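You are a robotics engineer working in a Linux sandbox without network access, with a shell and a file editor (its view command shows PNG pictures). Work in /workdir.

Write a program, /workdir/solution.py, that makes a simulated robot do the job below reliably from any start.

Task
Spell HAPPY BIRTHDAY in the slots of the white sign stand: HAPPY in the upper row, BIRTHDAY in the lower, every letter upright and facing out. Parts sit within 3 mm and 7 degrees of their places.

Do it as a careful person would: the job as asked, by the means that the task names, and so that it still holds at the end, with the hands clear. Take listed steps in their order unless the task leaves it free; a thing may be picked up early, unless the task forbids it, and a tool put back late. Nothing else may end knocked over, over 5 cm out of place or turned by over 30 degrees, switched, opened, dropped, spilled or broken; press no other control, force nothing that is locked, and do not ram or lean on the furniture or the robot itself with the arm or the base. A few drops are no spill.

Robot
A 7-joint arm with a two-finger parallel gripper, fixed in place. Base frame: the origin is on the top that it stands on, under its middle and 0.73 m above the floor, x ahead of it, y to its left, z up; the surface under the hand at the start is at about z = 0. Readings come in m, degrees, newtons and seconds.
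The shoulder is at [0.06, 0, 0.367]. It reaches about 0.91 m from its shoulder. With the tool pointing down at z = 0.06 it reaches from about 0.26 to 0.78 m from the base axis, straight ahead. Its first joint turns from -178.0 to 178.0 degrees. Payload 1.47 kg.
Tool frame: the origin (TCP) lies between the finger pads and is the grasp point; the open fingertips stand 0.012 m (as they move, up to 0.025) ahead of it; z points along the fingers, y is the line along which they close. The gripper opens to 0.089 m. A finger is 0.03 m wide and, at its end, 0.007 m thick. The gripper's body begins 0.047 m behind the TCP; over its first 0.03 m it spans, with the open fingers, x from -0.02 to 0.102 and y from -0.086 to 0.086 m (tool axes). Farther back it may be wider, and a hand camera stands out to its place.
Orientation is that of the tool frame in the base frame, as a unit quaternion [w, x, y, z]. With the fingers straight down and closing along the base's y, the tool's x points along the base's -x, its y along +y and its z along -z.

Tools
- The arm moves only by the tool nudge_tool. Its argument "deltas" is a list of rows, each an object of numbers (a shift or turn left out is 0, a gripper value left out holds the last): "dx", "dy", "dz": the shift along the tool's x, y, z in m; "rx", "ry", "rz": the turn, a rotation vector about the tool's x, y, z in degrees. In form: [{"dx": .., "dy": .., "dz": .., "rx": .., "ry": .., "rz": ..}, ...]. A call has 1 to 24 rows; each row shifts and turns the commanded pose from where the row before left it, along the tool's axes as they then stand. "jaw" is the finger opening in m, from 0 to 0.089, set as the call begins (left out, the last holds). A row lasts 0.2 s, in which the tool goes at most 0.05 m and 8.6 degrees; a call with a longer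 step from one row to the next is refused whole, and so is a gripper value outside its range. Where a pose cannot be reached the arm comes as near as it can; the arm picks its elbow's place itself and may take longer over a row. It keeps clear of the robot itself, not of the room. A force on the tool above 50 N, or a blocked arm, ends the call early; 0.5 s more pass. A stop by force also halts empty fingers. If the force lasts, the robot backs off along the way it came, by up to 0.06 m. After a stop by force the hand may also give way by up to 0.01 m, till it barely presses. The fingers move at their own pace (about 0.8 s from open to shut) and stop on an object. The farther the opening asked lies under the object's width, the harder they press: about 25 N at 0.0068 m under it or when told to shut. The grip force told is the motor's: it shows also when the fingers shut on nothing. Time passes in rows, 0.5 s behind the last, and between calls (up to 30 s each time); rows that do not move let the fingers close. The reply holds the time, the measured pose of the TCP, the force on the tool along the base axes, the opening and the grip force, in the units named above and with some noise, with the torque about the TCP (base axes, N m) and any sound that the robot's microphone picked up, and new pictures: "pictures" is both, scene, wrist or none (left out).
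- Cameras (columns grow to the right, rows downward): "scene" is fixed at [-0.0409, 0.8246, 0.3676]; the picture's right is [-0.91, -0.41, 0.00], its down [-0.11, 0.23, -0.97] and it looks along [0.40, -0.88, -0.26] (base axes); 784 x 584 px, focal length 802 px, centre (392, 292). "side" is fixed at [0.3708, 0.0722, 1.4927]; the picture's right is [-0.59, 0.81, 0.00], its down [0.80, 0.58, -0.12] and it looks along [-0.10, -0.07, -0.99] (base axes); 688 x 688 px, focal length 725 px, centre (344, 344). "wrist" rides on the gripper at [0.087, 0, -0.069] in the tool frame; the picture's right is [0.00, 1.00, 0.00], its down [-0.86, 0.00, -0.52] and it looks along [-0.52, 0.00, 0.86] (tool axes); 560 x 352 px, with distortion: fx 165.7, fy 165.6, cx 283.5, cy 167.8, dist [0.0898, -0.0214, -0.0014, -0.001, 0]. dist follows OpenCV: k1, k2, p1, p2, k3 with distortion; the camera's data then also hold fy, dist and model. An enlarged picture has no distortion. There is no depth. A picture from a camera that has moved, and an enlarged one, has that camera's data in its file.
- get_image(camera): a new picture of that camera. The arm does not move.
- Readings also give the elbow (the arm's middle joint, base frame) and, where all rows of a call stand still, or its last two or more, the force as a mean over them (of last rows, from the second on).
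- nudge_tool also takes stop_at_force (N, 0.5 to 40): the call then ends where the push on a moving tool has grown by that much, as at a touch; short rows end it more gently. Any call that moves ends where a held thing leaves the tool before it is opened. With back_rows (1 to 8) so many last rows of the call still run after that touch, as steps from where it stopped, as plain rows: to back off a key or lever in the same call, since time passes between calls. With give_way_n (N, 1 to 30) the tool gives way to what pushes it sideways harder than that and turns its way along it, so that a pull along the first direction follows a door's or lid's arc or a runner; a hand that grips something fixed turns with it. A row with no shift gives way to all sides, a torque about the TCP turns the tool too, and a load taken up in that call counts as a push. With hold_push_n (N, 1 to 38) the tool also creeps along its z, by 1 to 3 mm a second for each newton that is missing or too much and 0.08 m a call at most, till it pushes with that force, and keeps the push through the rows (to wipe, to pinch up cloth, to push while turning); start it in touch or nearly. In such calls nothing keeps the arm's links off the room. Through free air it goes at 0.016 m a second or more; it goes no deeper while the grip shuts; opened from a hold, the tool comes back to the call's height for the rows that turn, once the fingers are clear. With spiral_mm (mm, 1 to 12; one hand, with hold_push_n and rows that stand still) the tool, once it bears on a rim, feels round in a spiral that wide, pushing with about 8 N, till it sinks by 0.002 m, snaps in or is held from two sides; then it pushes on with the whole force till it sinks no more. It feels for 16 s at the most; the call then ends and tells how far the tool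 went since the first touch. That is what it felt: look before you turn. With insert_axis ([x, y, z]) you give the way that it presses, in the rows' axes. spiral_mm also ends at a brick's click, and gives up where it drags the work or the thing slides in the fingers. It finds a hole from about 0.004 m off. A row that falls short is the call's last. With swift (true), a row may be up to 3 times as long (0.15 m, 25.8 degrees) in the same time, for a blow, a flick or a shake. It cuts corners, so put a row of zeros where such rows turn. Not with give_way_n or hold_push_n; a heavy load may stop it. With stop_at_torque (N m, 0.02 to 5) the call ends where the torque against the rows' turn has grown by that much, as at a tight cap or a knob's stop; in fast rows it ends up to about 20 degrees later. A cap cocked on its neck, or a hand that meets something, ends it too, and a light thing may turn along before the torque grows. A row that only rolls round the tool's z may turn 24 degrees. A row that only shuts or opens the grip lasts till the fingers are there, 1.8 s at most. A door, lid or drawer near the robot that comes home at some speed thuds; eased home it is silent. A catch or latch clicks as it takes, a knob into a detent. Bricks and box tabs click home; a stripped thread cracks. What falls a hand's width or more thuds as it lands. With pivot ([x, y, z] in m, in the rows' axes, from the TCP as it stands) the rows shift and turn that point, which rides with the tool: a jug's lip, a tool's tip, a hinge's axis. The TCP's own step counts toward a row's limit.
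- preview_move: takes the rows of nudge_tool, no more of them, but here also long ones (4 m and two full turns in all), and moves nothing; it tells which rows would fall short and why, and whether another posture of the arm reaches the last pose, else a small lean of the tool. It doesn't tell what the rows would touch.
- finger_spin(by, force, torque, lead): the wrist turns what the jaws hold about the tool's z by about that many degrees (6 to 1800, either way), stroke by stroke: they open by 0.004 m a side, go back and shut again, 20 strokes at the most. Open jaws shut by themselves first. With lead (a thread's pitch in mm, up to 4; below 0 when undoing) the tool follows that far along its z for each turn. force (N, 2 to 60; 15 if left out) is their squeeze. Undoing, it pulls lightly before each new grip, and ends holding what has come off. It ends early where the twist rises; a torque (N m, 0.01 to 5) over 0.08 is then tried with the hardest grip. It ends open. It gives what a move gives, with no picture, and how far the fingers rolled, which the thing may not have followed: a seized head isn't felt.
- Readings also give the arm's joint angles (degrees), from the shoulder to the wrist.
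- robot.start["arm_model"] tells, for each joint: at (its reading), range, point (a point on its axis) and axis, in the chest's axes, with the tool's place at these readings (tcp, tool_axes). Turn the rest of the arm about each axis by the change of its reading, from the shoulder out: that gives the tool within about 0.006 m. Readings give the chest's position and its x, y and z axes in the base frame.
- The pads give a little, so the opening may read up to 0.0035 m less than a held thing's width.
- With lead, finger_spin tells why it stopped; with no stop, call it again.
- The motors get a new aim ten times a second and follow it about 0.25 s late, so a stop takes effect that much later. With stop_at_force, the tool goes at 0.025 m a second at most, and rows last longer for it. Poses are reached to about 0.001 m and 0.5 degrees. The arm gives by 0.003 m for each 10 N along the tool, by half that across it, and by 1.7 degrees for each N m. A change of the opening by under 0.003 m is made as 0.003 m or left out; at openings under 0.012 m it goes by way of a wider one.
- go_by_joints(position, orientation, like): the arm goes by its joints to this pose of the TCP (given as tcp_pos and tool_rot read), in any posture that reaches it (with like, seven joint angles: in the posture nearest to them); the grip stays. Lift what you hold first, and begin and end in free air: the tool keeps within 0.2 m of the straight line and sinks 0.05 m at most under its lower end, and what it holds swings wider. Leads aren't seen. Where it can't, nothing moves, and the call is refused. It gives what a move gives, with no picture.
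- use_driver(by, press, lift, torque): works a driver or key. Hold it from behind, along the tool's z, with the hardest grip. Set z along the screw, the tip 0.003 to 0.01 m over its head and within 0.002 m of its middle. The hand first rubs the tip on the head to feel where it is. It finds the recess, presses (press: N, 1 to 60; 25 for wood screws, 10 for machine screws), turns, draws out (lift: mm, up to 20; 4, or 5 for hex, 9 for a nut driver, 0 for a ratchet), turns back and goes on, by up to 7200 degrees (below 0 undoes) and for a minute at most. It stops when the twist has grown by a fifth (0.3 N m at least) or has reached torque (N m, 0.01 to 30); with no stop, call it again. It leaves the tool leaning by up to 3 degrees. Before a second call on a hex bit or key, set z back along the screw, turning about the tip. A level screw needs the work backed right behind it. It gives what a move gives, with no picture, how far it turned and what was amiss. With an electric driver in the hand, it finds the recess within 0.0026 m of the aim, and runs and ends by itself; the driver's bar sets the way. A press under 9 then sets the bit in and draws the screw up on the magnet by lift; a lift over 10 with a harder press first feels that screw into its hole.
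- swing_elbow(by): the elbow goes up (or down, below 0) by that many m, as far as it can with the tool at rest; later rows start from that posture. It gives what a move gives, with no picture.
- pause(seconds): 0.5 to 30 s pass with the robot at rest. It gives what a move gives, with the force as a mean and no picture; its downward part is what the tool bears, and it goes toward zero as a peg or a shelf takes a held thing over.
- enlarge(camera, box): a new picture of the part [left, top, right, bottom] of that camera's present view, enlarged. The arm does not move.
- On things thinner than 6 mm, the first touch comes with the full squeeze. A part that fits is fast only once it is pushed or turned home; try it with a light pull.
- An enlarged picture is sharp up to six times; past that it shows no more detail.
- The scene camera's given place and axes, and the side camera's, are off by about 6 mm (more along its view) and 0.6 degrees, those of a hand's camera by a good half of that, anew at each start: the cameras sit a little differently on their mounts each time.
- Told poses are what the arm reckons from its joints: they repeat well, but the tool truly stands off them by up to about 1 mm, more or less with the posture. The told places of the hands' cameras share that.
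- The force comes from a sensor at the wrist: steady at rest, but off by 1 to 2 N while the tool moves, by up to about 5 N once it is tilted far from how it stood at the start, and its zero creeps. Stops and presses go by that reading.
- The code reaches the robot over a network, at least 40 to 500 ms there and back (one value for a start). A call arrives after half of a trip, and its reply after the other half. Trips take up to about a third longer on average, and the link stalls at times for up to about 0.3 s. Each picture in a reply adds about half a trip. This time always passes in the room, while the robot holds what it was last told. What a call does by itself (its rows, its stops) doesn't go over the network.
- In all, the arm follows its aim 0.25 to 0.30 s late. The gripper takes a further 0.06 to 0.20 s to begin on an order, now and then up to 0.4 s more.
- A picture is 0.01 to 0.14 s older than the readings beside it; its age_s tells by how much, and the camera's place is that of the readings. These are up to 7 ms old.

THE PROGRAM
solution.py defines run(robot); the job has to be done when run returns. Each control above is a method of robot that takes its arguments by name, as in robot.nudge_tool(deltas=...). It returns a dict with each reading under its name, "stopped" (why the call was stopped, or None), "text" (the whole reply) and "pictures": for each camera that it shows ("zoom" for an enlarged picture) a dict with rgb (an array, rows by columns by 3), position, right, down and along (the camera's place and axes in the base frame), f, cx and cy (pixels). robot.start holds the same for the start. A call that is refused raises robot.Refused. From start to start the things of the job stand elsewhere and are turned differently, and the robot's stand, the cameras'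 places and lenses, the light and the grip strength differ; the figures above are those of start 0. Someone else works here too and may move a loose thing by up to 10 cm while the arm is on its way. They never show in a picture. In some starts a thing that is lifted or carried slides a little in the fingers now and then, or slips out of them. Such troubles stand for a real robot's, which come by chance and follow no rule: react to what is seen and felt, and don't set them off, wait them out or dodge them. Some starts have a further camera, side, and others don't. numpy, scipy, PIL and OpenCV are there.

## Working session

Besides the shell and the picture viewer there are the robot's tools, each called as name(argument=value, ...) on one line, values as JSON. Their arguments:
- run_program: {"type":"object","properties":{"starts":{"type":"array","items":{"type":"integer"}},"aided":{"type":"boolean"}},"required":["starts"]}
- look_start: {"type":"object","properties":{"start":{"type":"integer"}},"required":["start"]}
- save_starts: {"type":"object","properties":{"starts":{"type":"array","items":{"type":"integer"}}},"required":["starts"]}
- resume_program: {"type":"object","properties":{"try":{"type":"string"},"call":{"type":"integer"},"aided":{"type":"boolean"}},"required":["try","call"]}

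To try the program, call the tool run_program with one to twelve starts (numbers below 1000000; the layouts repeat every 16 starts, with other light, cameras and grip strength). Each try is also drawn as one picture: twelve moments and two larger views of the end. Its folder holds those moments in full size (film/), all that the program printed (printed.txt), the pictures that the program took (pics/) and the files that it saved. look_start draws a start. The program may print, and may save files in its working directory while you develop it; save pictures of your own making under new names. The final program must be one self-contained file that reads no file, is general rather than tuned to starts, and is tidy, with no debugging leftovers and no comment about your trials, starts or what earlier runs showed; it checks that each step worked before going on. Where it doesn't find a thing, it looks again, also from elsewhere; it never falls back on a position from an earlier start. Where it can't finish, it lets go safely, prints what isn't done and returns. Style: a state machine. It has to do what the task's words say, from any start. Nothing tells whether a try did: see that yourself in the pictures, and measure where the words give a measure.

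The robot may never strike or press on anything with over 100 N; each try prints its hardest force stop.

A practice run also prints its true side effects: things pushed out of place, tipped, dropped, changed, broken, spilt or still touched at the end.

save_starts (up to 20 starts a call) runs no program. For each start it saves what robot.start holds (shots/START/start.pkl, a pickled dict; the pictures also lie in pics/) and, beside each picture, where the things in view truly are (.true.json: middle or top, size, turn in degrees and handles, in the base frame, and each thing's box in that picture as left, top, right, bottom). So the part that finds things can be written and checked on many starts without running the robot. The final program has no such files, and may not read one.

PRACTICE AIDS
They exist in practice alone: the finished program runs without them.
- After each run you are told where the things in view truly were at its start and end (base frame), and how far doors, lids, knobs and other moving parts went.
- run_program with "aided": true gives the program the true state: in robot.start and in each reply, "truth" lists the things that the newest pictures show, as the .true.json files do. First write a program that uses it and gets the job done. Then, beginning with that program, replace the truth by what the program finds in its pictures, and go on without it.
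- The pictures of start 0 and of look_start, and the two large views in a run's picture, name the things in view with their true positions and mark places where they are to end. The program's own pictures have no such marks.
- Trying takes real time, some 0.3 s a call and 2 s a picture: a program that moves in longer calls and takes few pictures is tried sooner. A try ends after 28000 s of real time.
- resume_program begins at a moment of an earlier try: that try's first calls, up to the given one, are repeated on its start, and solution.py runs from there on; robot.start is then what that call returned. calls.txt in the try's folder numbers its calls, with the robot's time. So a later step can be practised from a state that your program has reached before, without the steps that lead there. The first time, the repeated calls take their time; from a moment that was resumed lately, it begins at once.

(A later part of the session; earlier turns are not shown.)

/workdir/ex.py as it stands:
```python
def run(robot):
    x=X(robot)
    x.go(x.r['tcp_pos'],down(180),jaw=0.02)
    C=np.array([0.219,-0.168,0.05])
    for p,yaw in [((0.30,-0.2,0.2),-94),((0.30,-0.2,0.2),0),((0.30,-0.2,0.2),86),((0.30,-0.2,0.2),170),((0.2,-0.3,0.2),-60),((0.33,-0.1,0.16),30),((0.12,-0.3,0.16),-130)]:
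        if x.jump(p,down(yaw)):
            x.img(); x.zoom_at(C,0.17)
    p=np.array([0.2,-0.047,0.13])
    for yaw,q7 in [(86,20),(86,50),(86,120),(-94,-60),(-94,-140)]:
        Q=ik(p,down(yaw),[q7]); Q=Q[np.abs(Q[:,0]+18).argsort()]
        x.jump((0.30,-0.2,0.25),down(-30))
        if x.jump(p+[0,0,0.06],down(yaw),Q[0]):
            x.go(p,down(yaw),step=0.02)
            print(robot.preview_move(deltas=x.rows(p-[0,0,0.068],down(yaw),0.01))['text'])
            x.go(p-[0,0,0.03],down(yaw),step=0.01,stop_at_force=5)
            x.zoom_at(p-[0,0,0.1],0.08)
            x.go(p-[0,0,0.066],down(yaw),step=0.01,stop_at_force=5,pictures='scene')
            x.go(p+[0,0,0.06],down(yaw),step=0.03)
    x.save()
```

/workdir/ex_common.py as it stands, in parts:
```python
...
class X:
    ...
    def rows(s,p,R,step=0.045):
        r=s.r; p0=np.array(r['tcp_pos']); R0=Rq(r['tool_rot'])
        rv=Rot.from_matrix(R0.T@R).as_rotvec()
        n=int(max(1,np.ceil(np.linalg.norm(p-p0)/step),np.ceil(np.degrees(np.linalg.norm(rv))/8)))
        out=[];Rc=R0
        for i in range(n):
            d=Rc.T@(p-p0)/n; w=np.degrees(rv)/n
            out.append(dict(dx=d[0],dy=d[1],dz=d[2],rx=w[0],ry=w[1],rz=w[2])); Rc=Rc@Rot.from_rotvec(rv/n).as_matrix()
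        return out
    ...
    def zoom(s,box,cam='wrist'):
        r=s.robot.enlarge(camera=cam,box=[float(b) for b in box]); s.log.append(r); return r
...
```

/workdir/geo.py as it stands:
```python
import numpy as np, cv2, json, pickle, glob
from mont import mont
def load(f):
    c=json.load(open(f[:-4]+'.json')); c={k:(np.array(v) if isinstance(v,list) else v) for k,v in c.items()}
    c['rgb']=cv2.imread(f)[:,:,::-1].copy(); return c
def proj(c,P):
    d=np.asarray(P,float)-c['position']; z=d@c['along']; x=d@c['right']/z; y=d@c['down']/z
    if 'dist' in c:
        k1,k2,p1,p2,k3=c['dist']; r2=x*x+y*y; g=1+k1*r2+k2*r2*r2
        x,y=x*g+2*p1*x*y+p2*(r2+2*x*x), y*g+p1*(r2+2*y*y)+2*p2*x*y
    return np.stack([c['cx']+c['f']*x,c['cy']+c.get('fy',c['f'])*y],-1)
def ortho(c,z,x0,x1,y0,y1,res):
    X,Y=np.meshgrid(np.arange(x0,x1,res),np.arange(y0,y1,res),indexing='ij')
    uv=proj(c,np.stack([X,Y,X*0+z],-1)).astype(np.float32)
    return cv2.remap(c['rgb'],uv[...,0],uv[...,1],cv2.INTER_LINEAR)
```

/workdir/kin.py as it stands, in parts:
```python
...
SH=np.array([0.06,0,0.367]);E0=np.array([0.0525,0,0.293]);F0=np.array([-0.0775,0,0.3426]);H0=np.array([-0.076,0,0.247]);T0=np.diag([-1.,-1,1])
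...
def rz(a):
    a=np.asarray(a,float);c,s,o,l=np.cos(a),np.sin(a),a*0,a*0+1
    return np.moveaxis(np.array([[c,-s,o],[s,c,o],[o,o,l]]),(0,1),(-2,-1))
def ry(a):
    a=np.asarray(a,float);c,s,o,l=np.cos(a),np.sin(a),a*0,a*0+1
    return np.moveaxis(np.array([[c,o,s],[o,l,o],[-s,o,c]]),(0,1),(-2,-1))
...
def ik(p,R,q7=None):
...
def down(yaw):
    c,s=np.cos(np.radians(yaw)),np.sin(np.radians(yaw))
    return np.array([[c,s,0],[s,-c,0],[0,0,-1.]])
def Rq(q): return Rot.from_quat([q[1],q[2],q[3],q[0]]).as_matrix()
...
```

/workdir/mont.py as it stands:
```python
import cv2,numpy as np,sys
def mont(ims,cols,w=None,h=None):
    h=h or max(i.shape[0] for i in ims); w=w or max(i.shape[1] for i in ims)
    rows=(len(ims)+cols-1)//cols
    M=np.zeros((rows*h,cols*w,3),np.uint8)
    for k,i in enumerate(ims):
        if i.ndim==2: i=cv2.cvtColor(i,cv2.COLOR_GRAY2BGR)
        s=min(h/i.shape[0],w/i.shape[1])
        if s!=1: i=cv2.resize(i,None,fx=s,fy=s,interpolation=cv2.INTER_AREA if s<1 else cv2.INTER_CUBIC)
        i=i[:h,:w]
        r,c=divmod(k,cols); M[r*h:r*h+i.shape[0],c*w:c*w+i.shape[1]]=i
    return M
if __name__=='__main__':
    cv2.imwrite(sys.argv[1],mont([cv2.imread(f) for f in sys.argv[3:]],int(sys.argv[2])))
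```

```bash
cd /workdir; cut -c1-330 runs/004_start4/printed.txt | head -52; ls runs/004_start4/pics/*.png | xargs -n1 basename | tr '\n' ' '; python3 - <<'E'
from mont import *
import glob
z=sorted(glob.glob('runs/004_start4/pics/*zoom.png')); s=sorted(glob.glob('runs/004_start4/pics/*scene.png'))
cv2.imwrite('v/a.png',mont([cv2.imread(f) for f in z[:9]+s[1:4]],3,560,380))
E
```

```text
GO [ 0.3026 -0.2223  0.2708] err mm [ 0.2 -0.1  0. ] deg [-0.  -0.1 -0. ] [-47.5, -23.8, 4.9, 149.7, 2.5, 54.0, 135.5] F [0.0, -0.1, 0.0] g 0.02 0.3 t 1.6 0.8 None []
like [-40. -18.   1. 159.   0.  40.  54.]
JUMP [ 0.3 -0.2  0.2] err mm [ 0.   0.  -0.7] deg [-0.2  0.  -0. ] [-39.9, -17.9, 0.2, 158.5, 0.0, 39.5, 54.2] F [-0.3, 0.1, 0.1] g 0.02 0.1 t 4.0 1.3 None []
like [-40. -18.   1. 159.   0.  40. -40.]
JUMP [ 0.3 -0.2  0.2] err mm [ 0.   0.  -0.5] deg [-0.1  0.1  0.1] [-37.1, -18.1, -2.9, 158.7, -1.4, 39.2, -38.6] F [-0.1, 0.2, 0.0] g 0.02 0.2 t 6.8 1.4 None []
like [ -40.  -18.    1.  159.    0.   40. -126.]
JUMP [ 0.3 -0.2  0.2] err mm [0.  0.2 0.4] deg [-0.2  0.2 -0.2] [-39.0, -18.2, -0.9, 158.6, -0.1, 39.6, -125.9] F [-0.1, 0.0, 0.0] g 0.02 0.1 t 9.5 1.4 None []
like [-40. -18.   1. 159.   0.  40. 150.]
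JUMP [ 0.3 -0.2  0.2] err mm [ 0.2 -0.3 -0.5] deg [ 0.1 -0.  -0.2] [-41.1, -18.0, 1.3, 158.6, 0.5, 39.4, 149.6] F [-0.1, 0.0, -0.1] g 0.02 0.0 t 15.9 3.1 None []
like [-65. -14.   0. 155.   0.  39.  -5.]
JUMP [ 0.2 -0.3  0.2] err mm [-0.3 -0.4 -0.2] deg [ 0.4 -0.1  0.2] [-65.0, -14.0, -0.2, 155.0, 0.3, 39.2, -5.2] F [0.0, 0.1, 0.1] g 0.02 0.1 t 19.9 1.9 None []
like [-20. -16.  -1. 165.  -0.  30. -50.]
JUMP [ 0.33 -0.1   0.16] err mm [ 0.2  0.3 -0.5] deg [-0.4  0.  -0.1] [-19.0, -15.6, -1.5, 165.4, -1.1, 29.9, -49.4] F [-0.2, 0.2, -0.2] g 0.02 0.2 t 21.8 0.9 None []
like [-80. -12.   1. 162.   0.  30.  51.]
JUMP [ 0.12 -0.3   0.16] err mm [-0.3  0.3 -0.4] deg [-0.  -0.3  0.3] [-79.7, -11.7, 1.0, 161.7, 0.8, 30.1, 50.9] F [-0.1, 0.2, -0.1] g 0.02 0.1 t 24.8 1.5 None []
like [-40. -25.   0. 155.   0.  51. -10.]
JUMP [ 0.3  -0.2   0.25] err mm [-0.3  0.9 -0.1] deg [-0.1 -0.3  0. ] [-42.4, -25.1, 2.8, 154.5, 1.3, 50.9, -10.7] F [0.1, 0.1, 0.1] g 0.02 0.0 t 26.9 1.1 None []
REFUSED [ 0.2   -0.047  0.19 ] [ -96.  -20.   60.  168. -140.  -28.   20.] it found no way there; nothing moved
like [-40. -25.   0. 155.   0.  51. -10.]
JUMP [ 0.3  -0.2   0.25] err mm [-0.1 -0.4  0. ] deg [ 0.1  0.1 -0.1] [-42.4, -25.2, 2.4, 154.6, 1.6, 50.5, -11.3] F [-0.2, 0.0, -0.1] g 0.02 0.0 t 27.8 0.4 None []
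REFUSED [ 0.2   -0.047  0.19 ] [ -72.  -10.   45.  165. -162.  -23.   50.] it found no way there; nothing moved
like [-40. -25.   0. 155.   0.  51. -10.]
JUMP [ 0.3  -0.2   0.25] err mm [-0.1 -0.4  0. ] deg [ 0.1  0.1 -0.1] [-42.4, -25.2, 2.4, 154.6, 1.6, 50.5, -11.3] F [0.0, 0.0, -0.1] g 0.02 0.1 t 28.7 0.4 None []
like [ 53. -16. -57. 167. 148. -26. 120.]
JUMP [ 0.2   -0.047  0.19 ] err mm [-0.3 -0.1 -0.2] deg [0.  0.  0.1] [38.1, -29.3, -40.2, 164.0, 152.1, -42.7, 117.0] F [0.0, -0.3, -0.2] g 0.02 0.0 t 32.6 1.9 None []
GO [ 0.2   -0.047  0.13 ] err mm [ 0.1 -0.3  0.1] deg [-0.  -0.2 -0. ] [46.3, -12.9, -52.8, 165.6, 154.3, -24.5, 111.9] F [0.0, -0.1, 0.0] g 0.02 0.1 t 33.8 0.8 None []
would fall short: row 7 (row 7: the arm can't take that pose from this posture; short by 0.005 m and 0.0 degrees; another posture of the arm reaches the last pose)
GO [ 0.2   -0.047  0.1  ] err mm [0.5 0.7 0.3] deg [-0.2  0.  -0. ] [85.2, -6.8, -91.7, 165.5, 154.1, -15.7, 112.5] F [0.0, -0.1, 0.0] g 0.02 0.0 t 35.7 0.9 None []
GO [ 0.2   -0.047  0.064] err mm [-0.6  0.1 -0.6] deg [ 0.   0.3 -0. ] [160.6, -9.7, -160.4, 167.5, 137.6, -4.4, 136.2] F [0.1, -0.2, -0.1] g 0.02 0.0 t 38.6 2.2 None []
GO [ 0.2   -0.047  0.19 ] err mm [ 0.8 -0.7  0.4] deg [-0.1 -0.1 -0.1] [34.9, -28.1, -38.2, 163.6, 154.0, -42.0, 114.0] F [0.1, 0.0, -0.3] g 0.02 0.2 t 41.4 1.4 None []
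like [-40. -25.   0. 155.   0.  51. -10.]
JUMP [ 0.3  -0.2   0.25] err mm [-0.1  0.1  0.2] deg [ 0.1 -0.  -0.1] [-40.7, -25.3, 0.9, 154.6, 0.6, 50.7, -10.4] F [0.0, -0.1, -0.3] g 0.02 0.1 t 45.4 2.0 None []
like [ 53. -16. -57. 167. 148. -26. -60.]
JUMP [ 0.2   -0.047  0.19 ] err mm [-0.1 -0.6 -0.1] deg [ 0.2 -0.   0.1] [41.2, -31.1, -42.3, 164.5, 149.8, -43.7, -59.8] F [-0.1, -0.3, -0.3] g 0.02 0.3 t 49.2 2.2 None []
GO [ 0.2   -0.047  0.13 ] err mm [ 0.  -0.1 -0.1] deg [-0.1  0.1  0.1] [51.4, -14.7, -56.1, 166.1, 150.3, -25.3, -62.4] F [-0.3, -0.3, -0.2] g 0.02 0.2 t 50.4 0.7 None []
would fall short: row 7 (row 7: the arm can't take that pose from this posture; short by 0.006 m and 0.0 degrees; another posture of the arm reaches the last pose)
GO [ 0.2   -0.047  0.1  ] err mm [ 0.5  0.8 -0.2] deg [ 0.   0.  -0.4] [85.1, -7.7, -90.5, 165.9, 151.1, -16.0, -63.8] F [0.0, -0.3, -0.6] g 0.02 0.0 t 52.5 1.1 None []
GO [ 0.2   -0.047  0.064] err mm [-0.5  0.3 -0.7] deg [-0.1 -0.2  0.1] [159.9, -10.0, -160.2, 167.2, 138.7, -4.6, -45.3] F [-0.5, -0.3, 0.0] g 0.02 0.0 t 55.4 2.3 None []
GO [ 0.2   -0.047  0.19 ] err mm [ 0.1 -0.2  0.2] deg [-0.1  0.1 -0.1] [37.1, -28.7, -39.7, 163.8, 152.8, -42.5, -64.3] F [0.0, -0.1, -0.1] g 0.02 0.0 t 58.1 1.5 None []
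like [-40. -25.   0. 155.   0.  51. -10.]
JUMP [ 0.3  -0.2   0.25] err mm [-0.3 -0.2 -0.6] deg [0.  0.1 0. ] [-39.7, -25.3, -0.2, 154.8, 0.0, 50.4, -9.9] F [-0.2, -0.1, -0.4] g 0.02 0.1 t 61.9 2.0 None []
like [ -83.  -13.   53.  165. -155.  -24. -140.]
JUMP [ 0.2   -0.047  0.19 ] err mm [-0.3  0.4 -0.5] deg [-0.1 -0.1 -0.3] [-69.1, -26.6, 36.5, 163.4, -156.1, -41.2, -140.3] F [-0.3, 0.1, -0.3] g 0.02 0.0 t 65.8 2.2 None []
GO [ 0.2   -0.047  0.13 ] err mm [0.3 0.1 0.1] deg [-0.1 -0.1 -0. ] [-76.0, -10.4, 48.2, 164.7, -160.3, -23.7, -132.5] F [-0.4, 0.3, 0.0] g 0.02 0.1 t 67.0 0.7 None []
would fall short: row 3, 4, 5, 6, 7 (row 3: joint 5 at its end (1 is at the shoulder); short by 0.01 m and 0.0 degrees; another posture of the arm reaches the last pose)
GO [ 0.2   -0.047  0.1  ] err mm [-0.1 -0.6 29.1] deg [-0.1  0.1 -0. ] [-76.2, -10.2, 48.4, 164.7, -160.6, -23.3, -132.2] F [-0.2, -0.1, -0.3] g 0.02 0.1 t 68.0 0.5 stopped in row 2: the arm was blocked (arm near the robot's body); the commanded pose is now the measured one ['stops so far: 1', "stopped in row 2: the arm was bloc
GO [ 0.2   -0.047  0.064] err mm [ 0.5 -0.9 46.6] deg [ 0.  0. -0.] [-77.6, -1.9, 56.4, 163.6, -174.8, -17.6, -112.2] F [-0.3, -0.1, 0.0] g 0.02 0.1 t 69.9 1.9 None ['out of reach, approached as far as the arm can: row 3 (row 3: joint 5 at its end (1 is at the shoulder); short by 0.009 m and 0.0 degrees)', 'stops so far: 1']
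GO [ 0.2   -0.047  0.19 ] err mm [-0.9  0.6  0. ] deg [ 0.1  0.1 -0. ] [-65.0, -25.8, 33.9, 163.3, -158.2, -40.5, -136.7] F [-0.2, 0.0, -0.5] g 0.02 0.1 t 71.2 0.9 None ['stops so far: 1']
000_scene.png 000_side.png 000_wrist.png 003_wrist.png 004_zoom.png 007_wrist.png 008_zoom.png 010_wrist.png 011_zoom.png 014_wrist.png 015_zoom.png 017_wrist.png 018_zoom.png 021_wrist.png 022_zoom.png 024_wrist.png 025_zoom.png 037_zoom.png 038_scene.png 047_zoom.png 048_scene.png 057_zoom.png 058_scene.png 
```

View /workdir/v/a.png

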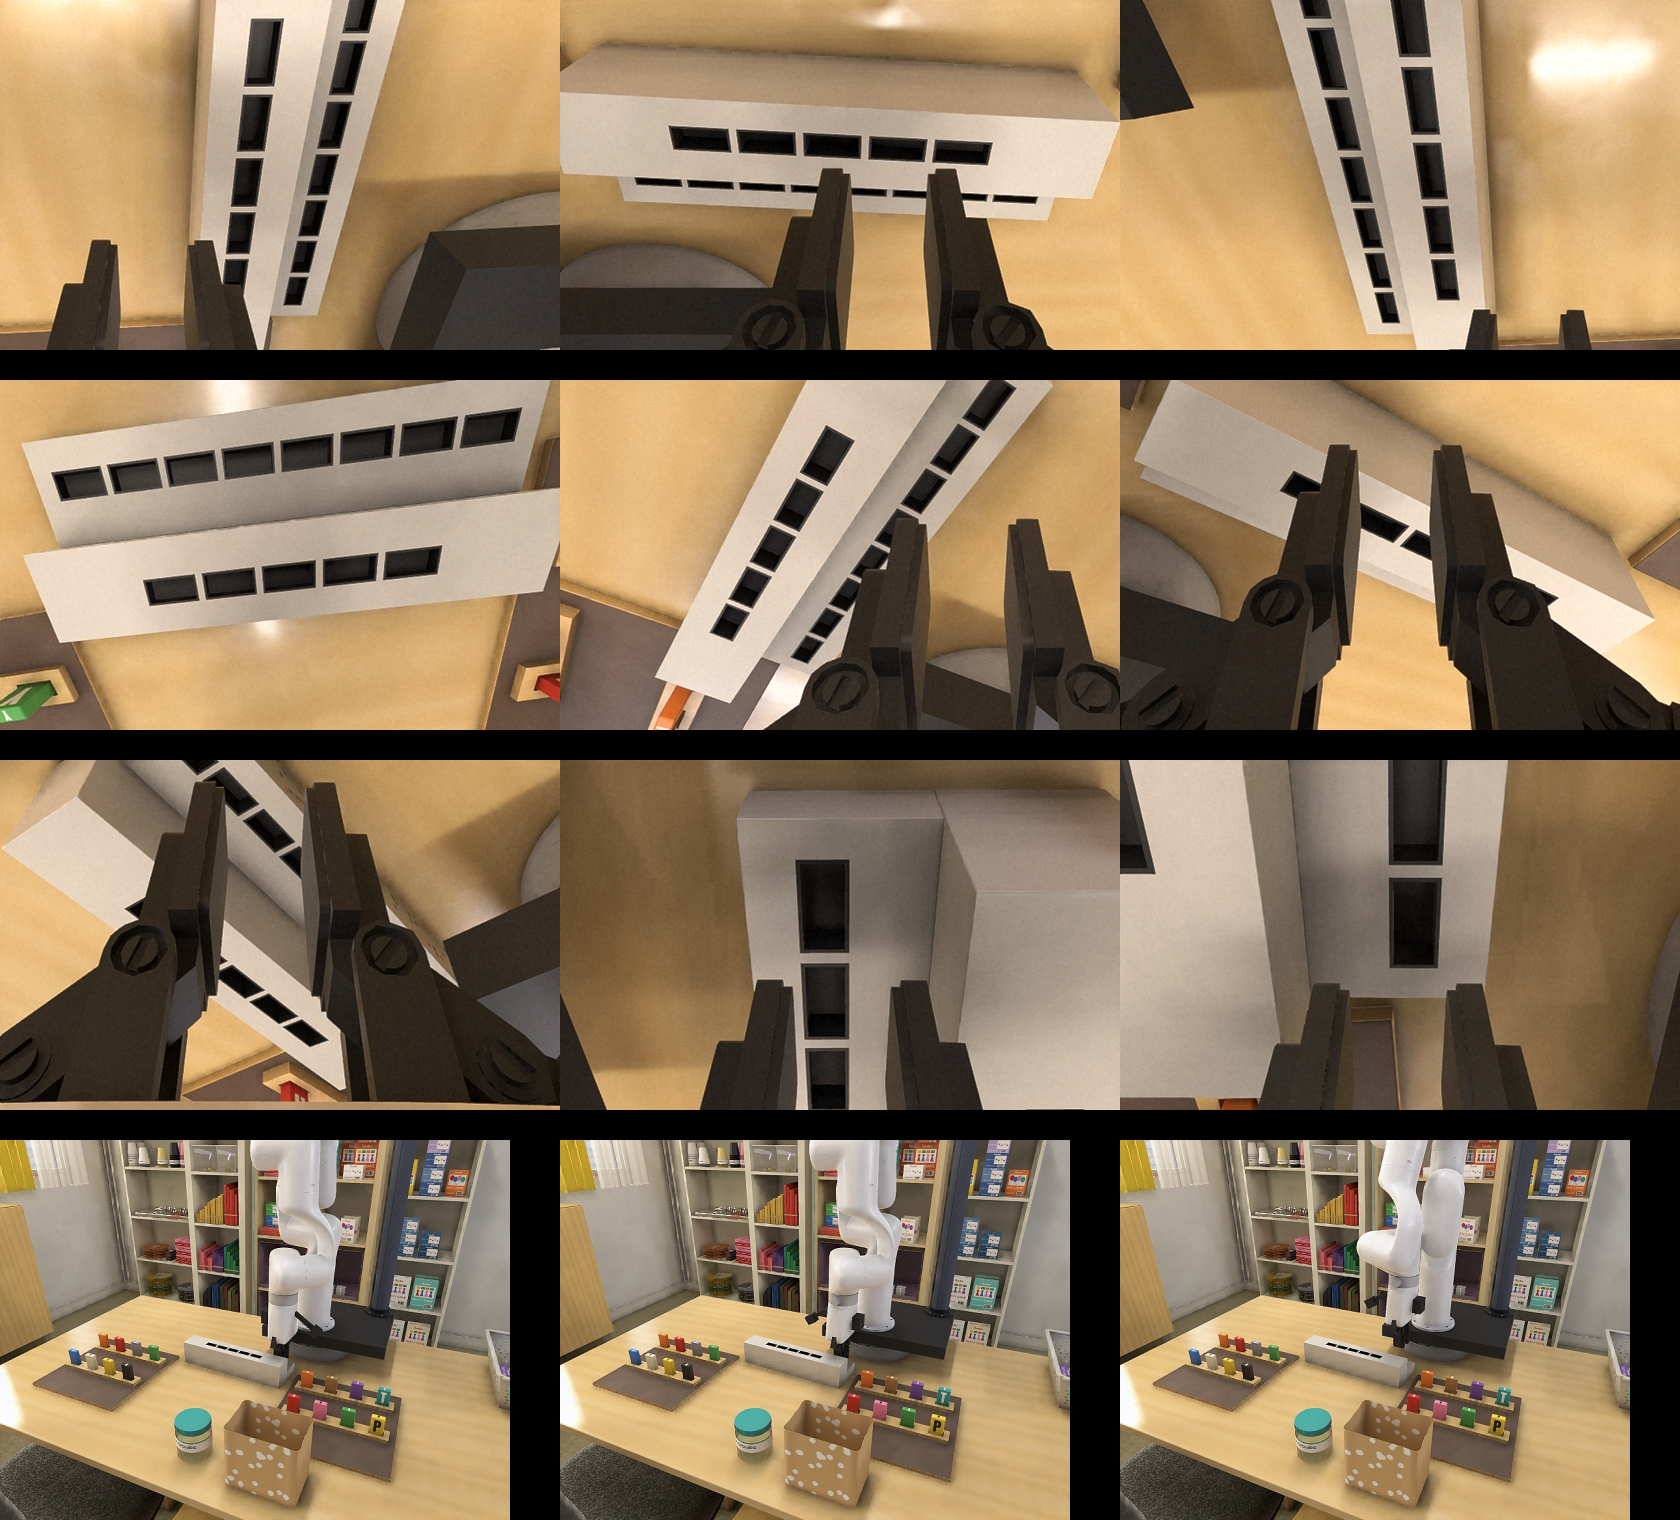

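```bash
cd /workdir; cat >> kin.py <<'E'
def jac(q):
    q=np.radians(q);R=np.eye(3);o=SH.copy();A=[];P=[]
    for i in range(7):
        if i==3:o=o+R@E0
        if i==4:o=o+R@F0
        if i==6:o=o+R@H0
        A.append(R[:,1 if i%2 else 2]);P.append(o);R=R@(ry(q[i]) if i%2 else rz(q[i]))
    A=np.array(A);P=np.array(P)
    return np.vstack([np.cross(A,o-P).T,A.T]),o,R@T0
def track(q,p,R,n=60):
    q=np.array(q,float);_,p0,_=jac(q);out=[]
    for k in range(1,n+1):
        for it in range(3):
            J,pp,RR=jac(q);e=np.r_[p0+(p-p0)*k/n-pp,Rot.from_matrix(R@RR.T).as_rotvec()]
            q=q+np.degrees(J.T@np.linalg.solve(J@J.T+1e-6*np.eye(6),e))
        out.append(q)
    return np.array(out)
E
python3 - <<'E'
from kin import *
np.set_printoptions(suppress=True,precision=1,linewidth=200)
q=[38.1,-29.3,-40.2,164.0,152.1,-42.7,117.0]
for z in [0.13,0.10,0.064,0.19]:
    q=track(q,np.array([0.2,-0.047,z]),down(86))[-1];print(q)
q=[-69.1, -26.6, 36.5, 163.4, -156.1, -41.2, -140.3]
for z in [0.13,0.10]:
    q=track(q,np.array([0.2,-0.047,z]),down(-94))[-1];print(q)
q=[-47.5, -23.8, 4.9, 149.7, 2.5, 54.0, 135.4]
print(track(q,np.array([0.31,-0.168,0.22]),down(180))[-1])
print('ascents')
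for q in ik(np.array([0.2,-0.047,0.062]),down(86),np.arange(80,171,10.)):
    if abs(q[2])<100:
        T=track(q,np.array([0.2,-0.047,0.19]),down(86),64);print(q,T[18],T[-1],np.abs(np.diff(T,axis=0)).max())
E
```

```text
[ 47.  -13.3 -53.4 165.6 153.8 -24.7 112.5]
[ 86.6  -6.3 -94.4 165.2 156.1 -15.6 109.3]
[ 167.2   -7.5 -160.8  171.4  122.4   -2.9  157.8]
[ 45.1 -33.2 -44.5 164.9 147.2 -45.1 124.1]
[ -76.8  -10.9   48.6  164.9 -159.4  -23.8 -133.8]
[ -81.2    3.6   68.7  164.  -193.1  -15.1  -85.9]
[-43.4 -24.2  10.1 159.2   5.9  44.9 141.6]
ascents
[-18.3  12.    4.6 162.5 170.1  -5.5  90. ] [-31.5   1.7  13.6 163.5 178.4 -14.8  77.7] [-31.3 -19.6   9.6 161.7 185.2 -37.8  67.6] 0.9352591253456666
[-18.1  11.8   7.6 163.1 163.2  -5.4 100. ] [-40.3   1.8  23.1 163.5 177.2 -14.8  79.4] [-39.8 -20.3  15.9 161.8 188.9 -38.1  62.2] 1.5435395986190485
[-17.8  11.5  10.4 163.9 156.4  -5.2 110. ] [-49.3   1.9  32.6 163.5 175.9 -14.9  81.3] [-47.9 -21.4  21.9 162.1 192.6 -38.6  56.7] 2.1134794338312872
[-17.1  11.1  12.9 165.  149.5  -4.9 120. ] [-58.3   2.2  42.4 163.6 174.3 -14.9  83.6] [-55.5 -22.9  27.3 162.4 196.4 -39.3  51.1] 2.7249832058671153
[-16.1  10.5  14.9 166.4 142.5  -4.4 130. ] [-67.7   2.6  52.9 163.7 172.1 -14.9  86.8] [-62.6 -24.7  32.2 162.8 200.1 -40.2  45.5] 3.6440330730177948
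[-14.1   9.7  15.8 168.  135.4  -3.8 140. ] [-78.1   3.3  64.9 163.9 168.5 -15.   91.9] [-69.  -26.8  36.4 163.3 203.9 -41.3  39.9] 6.460140926430654
[-10.2   8.8  14.7 169.7 128.3  -2.8 150. ] [-91.    5.4  81.9 164.8 159.3 -15.4 104.8] [-145.2   27.9  141.8  163.6  154.3  -41.9  113.6] 8.74104400220962
[ -2.    7.6   9.2 171.7 121.1  -1.4 160. ] [-25.5 -34.6  37.8 191.2  51.1  26.6 233.1] [-35.1 -82.6  30.9 186.5  31.5  77.1 235.4] 9.804779835085242
[ 17.7   6.6  -7.8 173.9 113.9   1.  170. ] [-22.2 -34.5  29.8 192.   42.3  24.7 237.4] [-32.4 -81.5  26.5 186.9  27.2  75.4 238.4] 16.41619088366089
```

```bash
cd /workdir; cat > fitgeo.py <<'E'
import pickle,numpy as np,cv2
from geo import *
from kin import Rq
from scipy.spatial.transform import Rotation as Rot
from scipy.optimize import least_squares
from scipy.ndimage import map_coordinates
np.set_printoptions(suppress=True,precision=4,linewidth=200)
log=pickle.load(open('runs/004_start4/log.pkl','rb'))
V=[r for r in log if r.get('pictures') and 'zoom' in r['pictures']]
for r in V[:3]:
    c=r['pictures']['zoom'];R=Rq(r['tool_rot']);print(R.T@(c['position']-r['tcp_pos']),R.T@c['right'],R.T@c['along'],c['f'],c['cx'],c['cy'])
print(V[0]['text'])
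names='x y yaw cx cy cz rx ry rz pitch sl sw yl zl yu zu L yf ym yb'.split()
def edges(g):
    E=[]
    def rect(x0,x1,y0,y1,z,kind,sides=(0,1,2,3),n=5):
        C=np.array([[x0,y0,z],[x1,y0,z],[x1,y1,z],[x0,y1,z]])
        for i in sides:
            a,b=C[i],C[(i+1)%4]
            for t in np.linspace(0.2,0.8,n) if kind==0 else np.linspace(0.05,0.95,20): E.append(np.r_[a+(b-a)*t,(b-a)/np.linalg.norm(b-a),kind])
    for n,y,z in((8,g['yl'],g['zl']),(5,g['yu'],g['zu'])):
        for i in range(n):
            x=(i-(n-1)/2)*g['pitch'];rect(x-g['sl']/2,x+g['sl']/2,y-g['sw']/2,y+g['sw']/2,z,0)
    rect(-g['L']/2,g['L']/2,g['yf'],g['ym'],g['zl'],1,(0,1,3));rect(-g['L']/2,g['L']/2,g['ym'],g['yb'],g['zu'],1)
    return np.array(E)
def cam(r,g):
    c=dict(r['pictures']['zoom']);B=np.array([c['right'],c['down'],c['along']]).T
    c['position']=c['position']+B@[g['cx'],g['cy'],g['cz']];B=B@Rot.from_rotvec([g['rx'],g['ry'],g['rz']]).as_matrix()
    c['right'],c['down'],c['along']=B.T;return c
def world(g):
    E=edges(g);R=Rot.from_rotvec([0,0,g['yaw']]).as_matrix();return E[:,:3]@R.T+[g['x'],g['y'],0],E[:,3:6]@R.T,E[:,6]
x=np.array([0.219,-0.168,np.radians(-94),0,0,0,0,0,0,0.034,0.031,0.015,-0.032,0.026,0.027,0.066,0.3,-0.054,0.0,0.054])
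for rng in [10,8,6,4,3,2,2]:
    g=dict(zip(names,x));obs=[]
    for r in V:
        c=cam(r,g);P,D,K=world(g);uv=proj(c,P);t=proj(c,P+D*1e-4)-uv;t/=np.linalg.norm(t,axis=1)[:,None];n=np.stack([t[:,1],-t[:,0]],1)
        inn=proj(c,P+np.cross([0,0,1],D)*1e-4)-uv;n*=np.sign((n*inn).sum(1))[:,None]
        G=cv2.GaussianBlur(c['rgb'][...,2].astype(np.float32),(0,0),0.7);s=np.arange(-rng,rng+.01,0.25)
        S=uv[:,None]+n[:,None]*s[None,:,None];pr=map_coordinates(G,[S[...,1]-.5,S[...,0]-.5],order=3,cval=0)
        gr=np.gradient(pr,axis=1)*4*np.where(K==0,-1,1)[:,None];k=gr.argmax(1);ok=(gr.max(1)>np.where(K==0,20,5))&(k>0)&(k<len(s)-1)&(uv>12).all(1)&(uv<[548,338]).all(1)&(((P-c['position'])@c['along'])>0.03)
        obs.append((ok,uv+n*s[k][:,None],n))
    def res(x):
        g=dict(zip(names,x));P,D,K=world(g)
        return np.concatenate([((proj(cam(r,g),P)-o)*n).sum(1)[ok] for r,(ok,o,n) in zip(V,obs)]+[[1e4*(g['zu']-0.066),1e4*(g['yf']+g['yb'])]])
    x=least_squares(res,x,loss='cauchy',f_scale=rng/5,x_scale=0.001).x
    print(rng,len(res(x)),np.median(np.abs(res(x))),{k:round(float(v)*(1000 if k not in('yaw','rx','ry','rz') else 57.3),2) for k,v in zip(names,x)})
E
python3 fitgeo.py
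```

```text
Traceback (most recent call last):
  File "/workdir/fitgeo.py", line 11, in <module>
    c=r['pictures']['zoom'];R=Rq(r['tool_rot']);print(R.T@(c['position']-r['tcp_pos']),R.T@c['right'],R.T@c['along'],c['f'],c['cx'],c['cy'])
                                 ~^^^^^^^^^^^^
KeyError: 'tool_rot'
```

```bash
cd /workdir; python3 - <<'E'
import re
s=open('fitgeo.py').read()
a=s.index("for r in V[:3]");b=s.index("print(V[0]['text'])")
open('fitgeo.py','w').write(s[:a]+"print(V[0].keys())\n"+s[b:])
E
python3 fitgeo.py
```

```text
dict_keys(['stopped', 'text', '2.50 times; it has an f, cx and cy of its own', 'pictures'])
2.50 times; it has an f, cx and cy of its own
10 1931 0.2074403035161515 {'x': 219.76, 'y': -167.46, 'yaw': -93.55, 'cx': -0.1, 'cy': 1.94, 'cz': -0.61, 'rx': 0.08, 'ry': -0.01, 'rz': -0.15, 'pitch': 35.01, 'sl': 30.98, 'sw': 14.94, 'yl': -31.16, 'zl': 24.17, 'yu': 29.85, 'zu': 66.0, 'L': 299.74, 'yf': -53.9, 'ym': 1.93, 'yb': 53.9}
8 2007 0.22264673932373452 {'x': 219.8, 'y': -167.46, 'yaw': -93.54, 'cx': -0.12, 'cy': 1.8, 'cz': -0.56, 'rx': 0.05, 'ry': -0.01, 'rz': -0.15, 'pitch': 34.99, 'sl': 30.95, 'sw': 14.92, 'yl': -31.15, 'zl': 24.21, 'yu': 29.84, 'zu': 66.0, 'L': 299.69, 'yf': -53.89, 'ym': 1.97, 'yb': 53.89}
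6 1993 0.23346469042299148 {'x': 219.8, 'y': -167.44, 'yaw': -93.54, 'cx': -0.11, 'cy': 1.8, 'cz': -0.57, 'rx': 0.05, 'ry': -0.01, 'rz': -0.14, 'pitch': 34.99, 'sl': 30.95, 'sw': 14.94, 'yl': -31.16, 'zl': 24.21, 'yu': 29.84, 'zu': 66.0, 'L': 299.66, 'yf': -53.89, 'ym': 1.97, 'yb': 53.89}
4 1984 0.22787954162478305 {'x': 219.8, 'y': -167.42, 'yaw': -93.54, 'cx': -0.11, 'cy': 1.79, 'cz': -0.59, 'rx': 0.05, 'ry': -0.01, 'rz': -0.14, 'pitch': 35.0, 'sl': 30.95, 'sw': 14.93, 'yl': -31.16, 'zl': 24.2, 'yu': 29.84, 'zu': 66.0, 'L': 299.63, 'yf': -53.9, 'ym': 1.96, 'yb': 53.9}
3 1982 0.23570559856697754 {'x': 219.79, 'y': -167.41, 'yaw': -93.55, 'cx': -0.1, 'cy': 1.78, 'cz': -0.6, 'rx': 0.05, 'ry': -0.01, 'rz': -0.13, 'pitch': 35.0, 'sl': 30.95, 'sw': 14.93, 'yl': -31.16, 'zl': 24.19, 'yu': 29.85, 'zu': 66.0, 'L': 299.6, 'yf': -53.89, 'ym': 1.98, 'yb': 53.89}
2 1971 0.22981180796041875 {'x': 219.79, 'y': -167.39, 'yaw': -93.55, 'cx': -0.07, 'cy': 1.77, 'cz': -0.6, 'rx': 0.05, 'ry': -0.02, 'rz': -0.13, 'pitch': 35.01, 'sl': 30.95, 'sw': 14.93, 'yl': -31.17, 'zl': 24.18, 'yu': 29.85, 'zu': 66.0, 'L': 299.57, 'yf': -53.89, 'ym': 1.97, 'yb': 53.89}
2 1958 0.24190271991801204 {'x': 219.79, 'y': -167.39, 'yaw': -93.55, 'cx': -0.1, 'cy': 1.77, 'cz': -0.61, 'rx': 0.05, 'ry': -0.02, 'rz': -0.12, 'pitch': 35.01, 'sl': 30.95, 'sw': 14.93, 'yl': -31.17, 'zl': 24.18, 'yu': 29.85, 'zu': 66.0, 'L': 299.56, 'yf': -53.89, 'ym': 1.97, 'yb': 53.89}
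```

```bash
cd /workdir
cat > sph.py <<'E'
from kin import *
from geo import *
np.set_printoptions(suppress=True,precision=3,linewidth=200)
def frames(q):
    q=np.radians(np.asarray(q,float)).T
    R1=rz(q[0]);R2=R1@ry(q[1]);R3=R2@rz(q[2]);R4=R3@ry(q[3]);R5=R4@rz(q[4]);R6=R5@ry(q[5]);R7=R6@rz(q[6])@T0
    e=SH+R3@E0;w=e+R4@F0
    return [(SH,np.eye(3)),(SH,R1),(SH,R2),(e,R3),(e,R4),(w,R5),(w,R6),(w+R6@H0,R7)]
BALLS=[(0,(0,0,-0.24),0.055),(0,(0,0,-0.17),0.05),(0,(0,0,-0.1),0.05),(1,(0,0,0),0.055),(2,(0,0.06,0),0.055),(2,(0,0.095,0),0.05),(2,(0,0.075,0.07),0.05),(2,(0,0.02,0.13),0.05),(2,(0,0,0.19),0.05),
 (3,(0,0,0),0.05),(4,(0,-0.08,0),0.045),(4,(-0.06,-0.05,0.07),0.04),(5,(0,0,-0.19),0.043),(5,(0,-0.04,-0.11),0.035),(5,(0,-0.075,-0.05),0.03),(5,(0,-0.06,0),0.04),(6,(0,0,0),0.04),(6,(-0.076,0,0),0.045),(6,(-0.076,0,0.07),0.042),(7,(0,0,-0.09),0.045),(7,(0.085,0,-0.07),0.025)]
ims=[]
for s,cn in [(3,'side'),(9,'side'),(10,'side'),(4,'scene'),(6,'scene'),(5,'scene')]:
    st=pickle.load(open(f'shots/{s}/start.pkl','rb'));c=st['pictures'][cn];F=frames(st['joint angles']);im=c['rgb'][:,:,::-1].copy()
    for l,p,r in BALLS:
        P=F[l][0]+F[l][1]@np.array(p);uv=proj(c,P);cv2.circle(im,tuple(uv.round().astype(int)),int(r*c['f']/((P-c['position'])@c['along'])),[(255,0,0),(0,0,255),(0,160,0),(255,0,255)][l%4],1)
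    ims.append(im)
cv2.imwrite('v/a.png',mont(ims,3,560,500))
L=pickle.load(open('runs/003_start4/log.pkl','rb'));print(L[0]['truth'][:2], L[1].keys())
M=[]
for s in range(16):
    st=pickle.load(open(f'shots/{s}/start.pkl','rb'));c=st['pictures']['wrist'];R=Rq(st['tool_rot']);M.append(np.r_[R.T@(c['position']-st['tcp_pos'])*1000,R.T@c['right'],R.T@c['along']])
print(np.mean(M,0),np.std(M,0))
E
python3 sph.py
```

```text
[{'name': 'sign stand', 'centre': [0.219, -0.168, 0.033], 'size': [0.3, 0.108, 0.066], 'yaw': -94.0, 'tilt': 0, 'foot_top_z': [0.0, 0.066]}, {'name': 'letter tile', 'centre': [0.31, -0.515, 0.035], 'size': [0.028, 0.012, 0.052], 'yaw': -91.0, 'tilt': 0, 'foot_top_z': [0.009, 0.061]}] dict_keys(['stopped', 'text', '1.01 times; it has an f, cx and cy of its own', 'truth', 'pictures'])
[ 86.85   -0.259 -69.438   0.      1.     -0.001  -0.517   0.001   0.856] [0.733 0.638 0.148 0.001 0.    0.001 0.001 0.001 0.   ]
```

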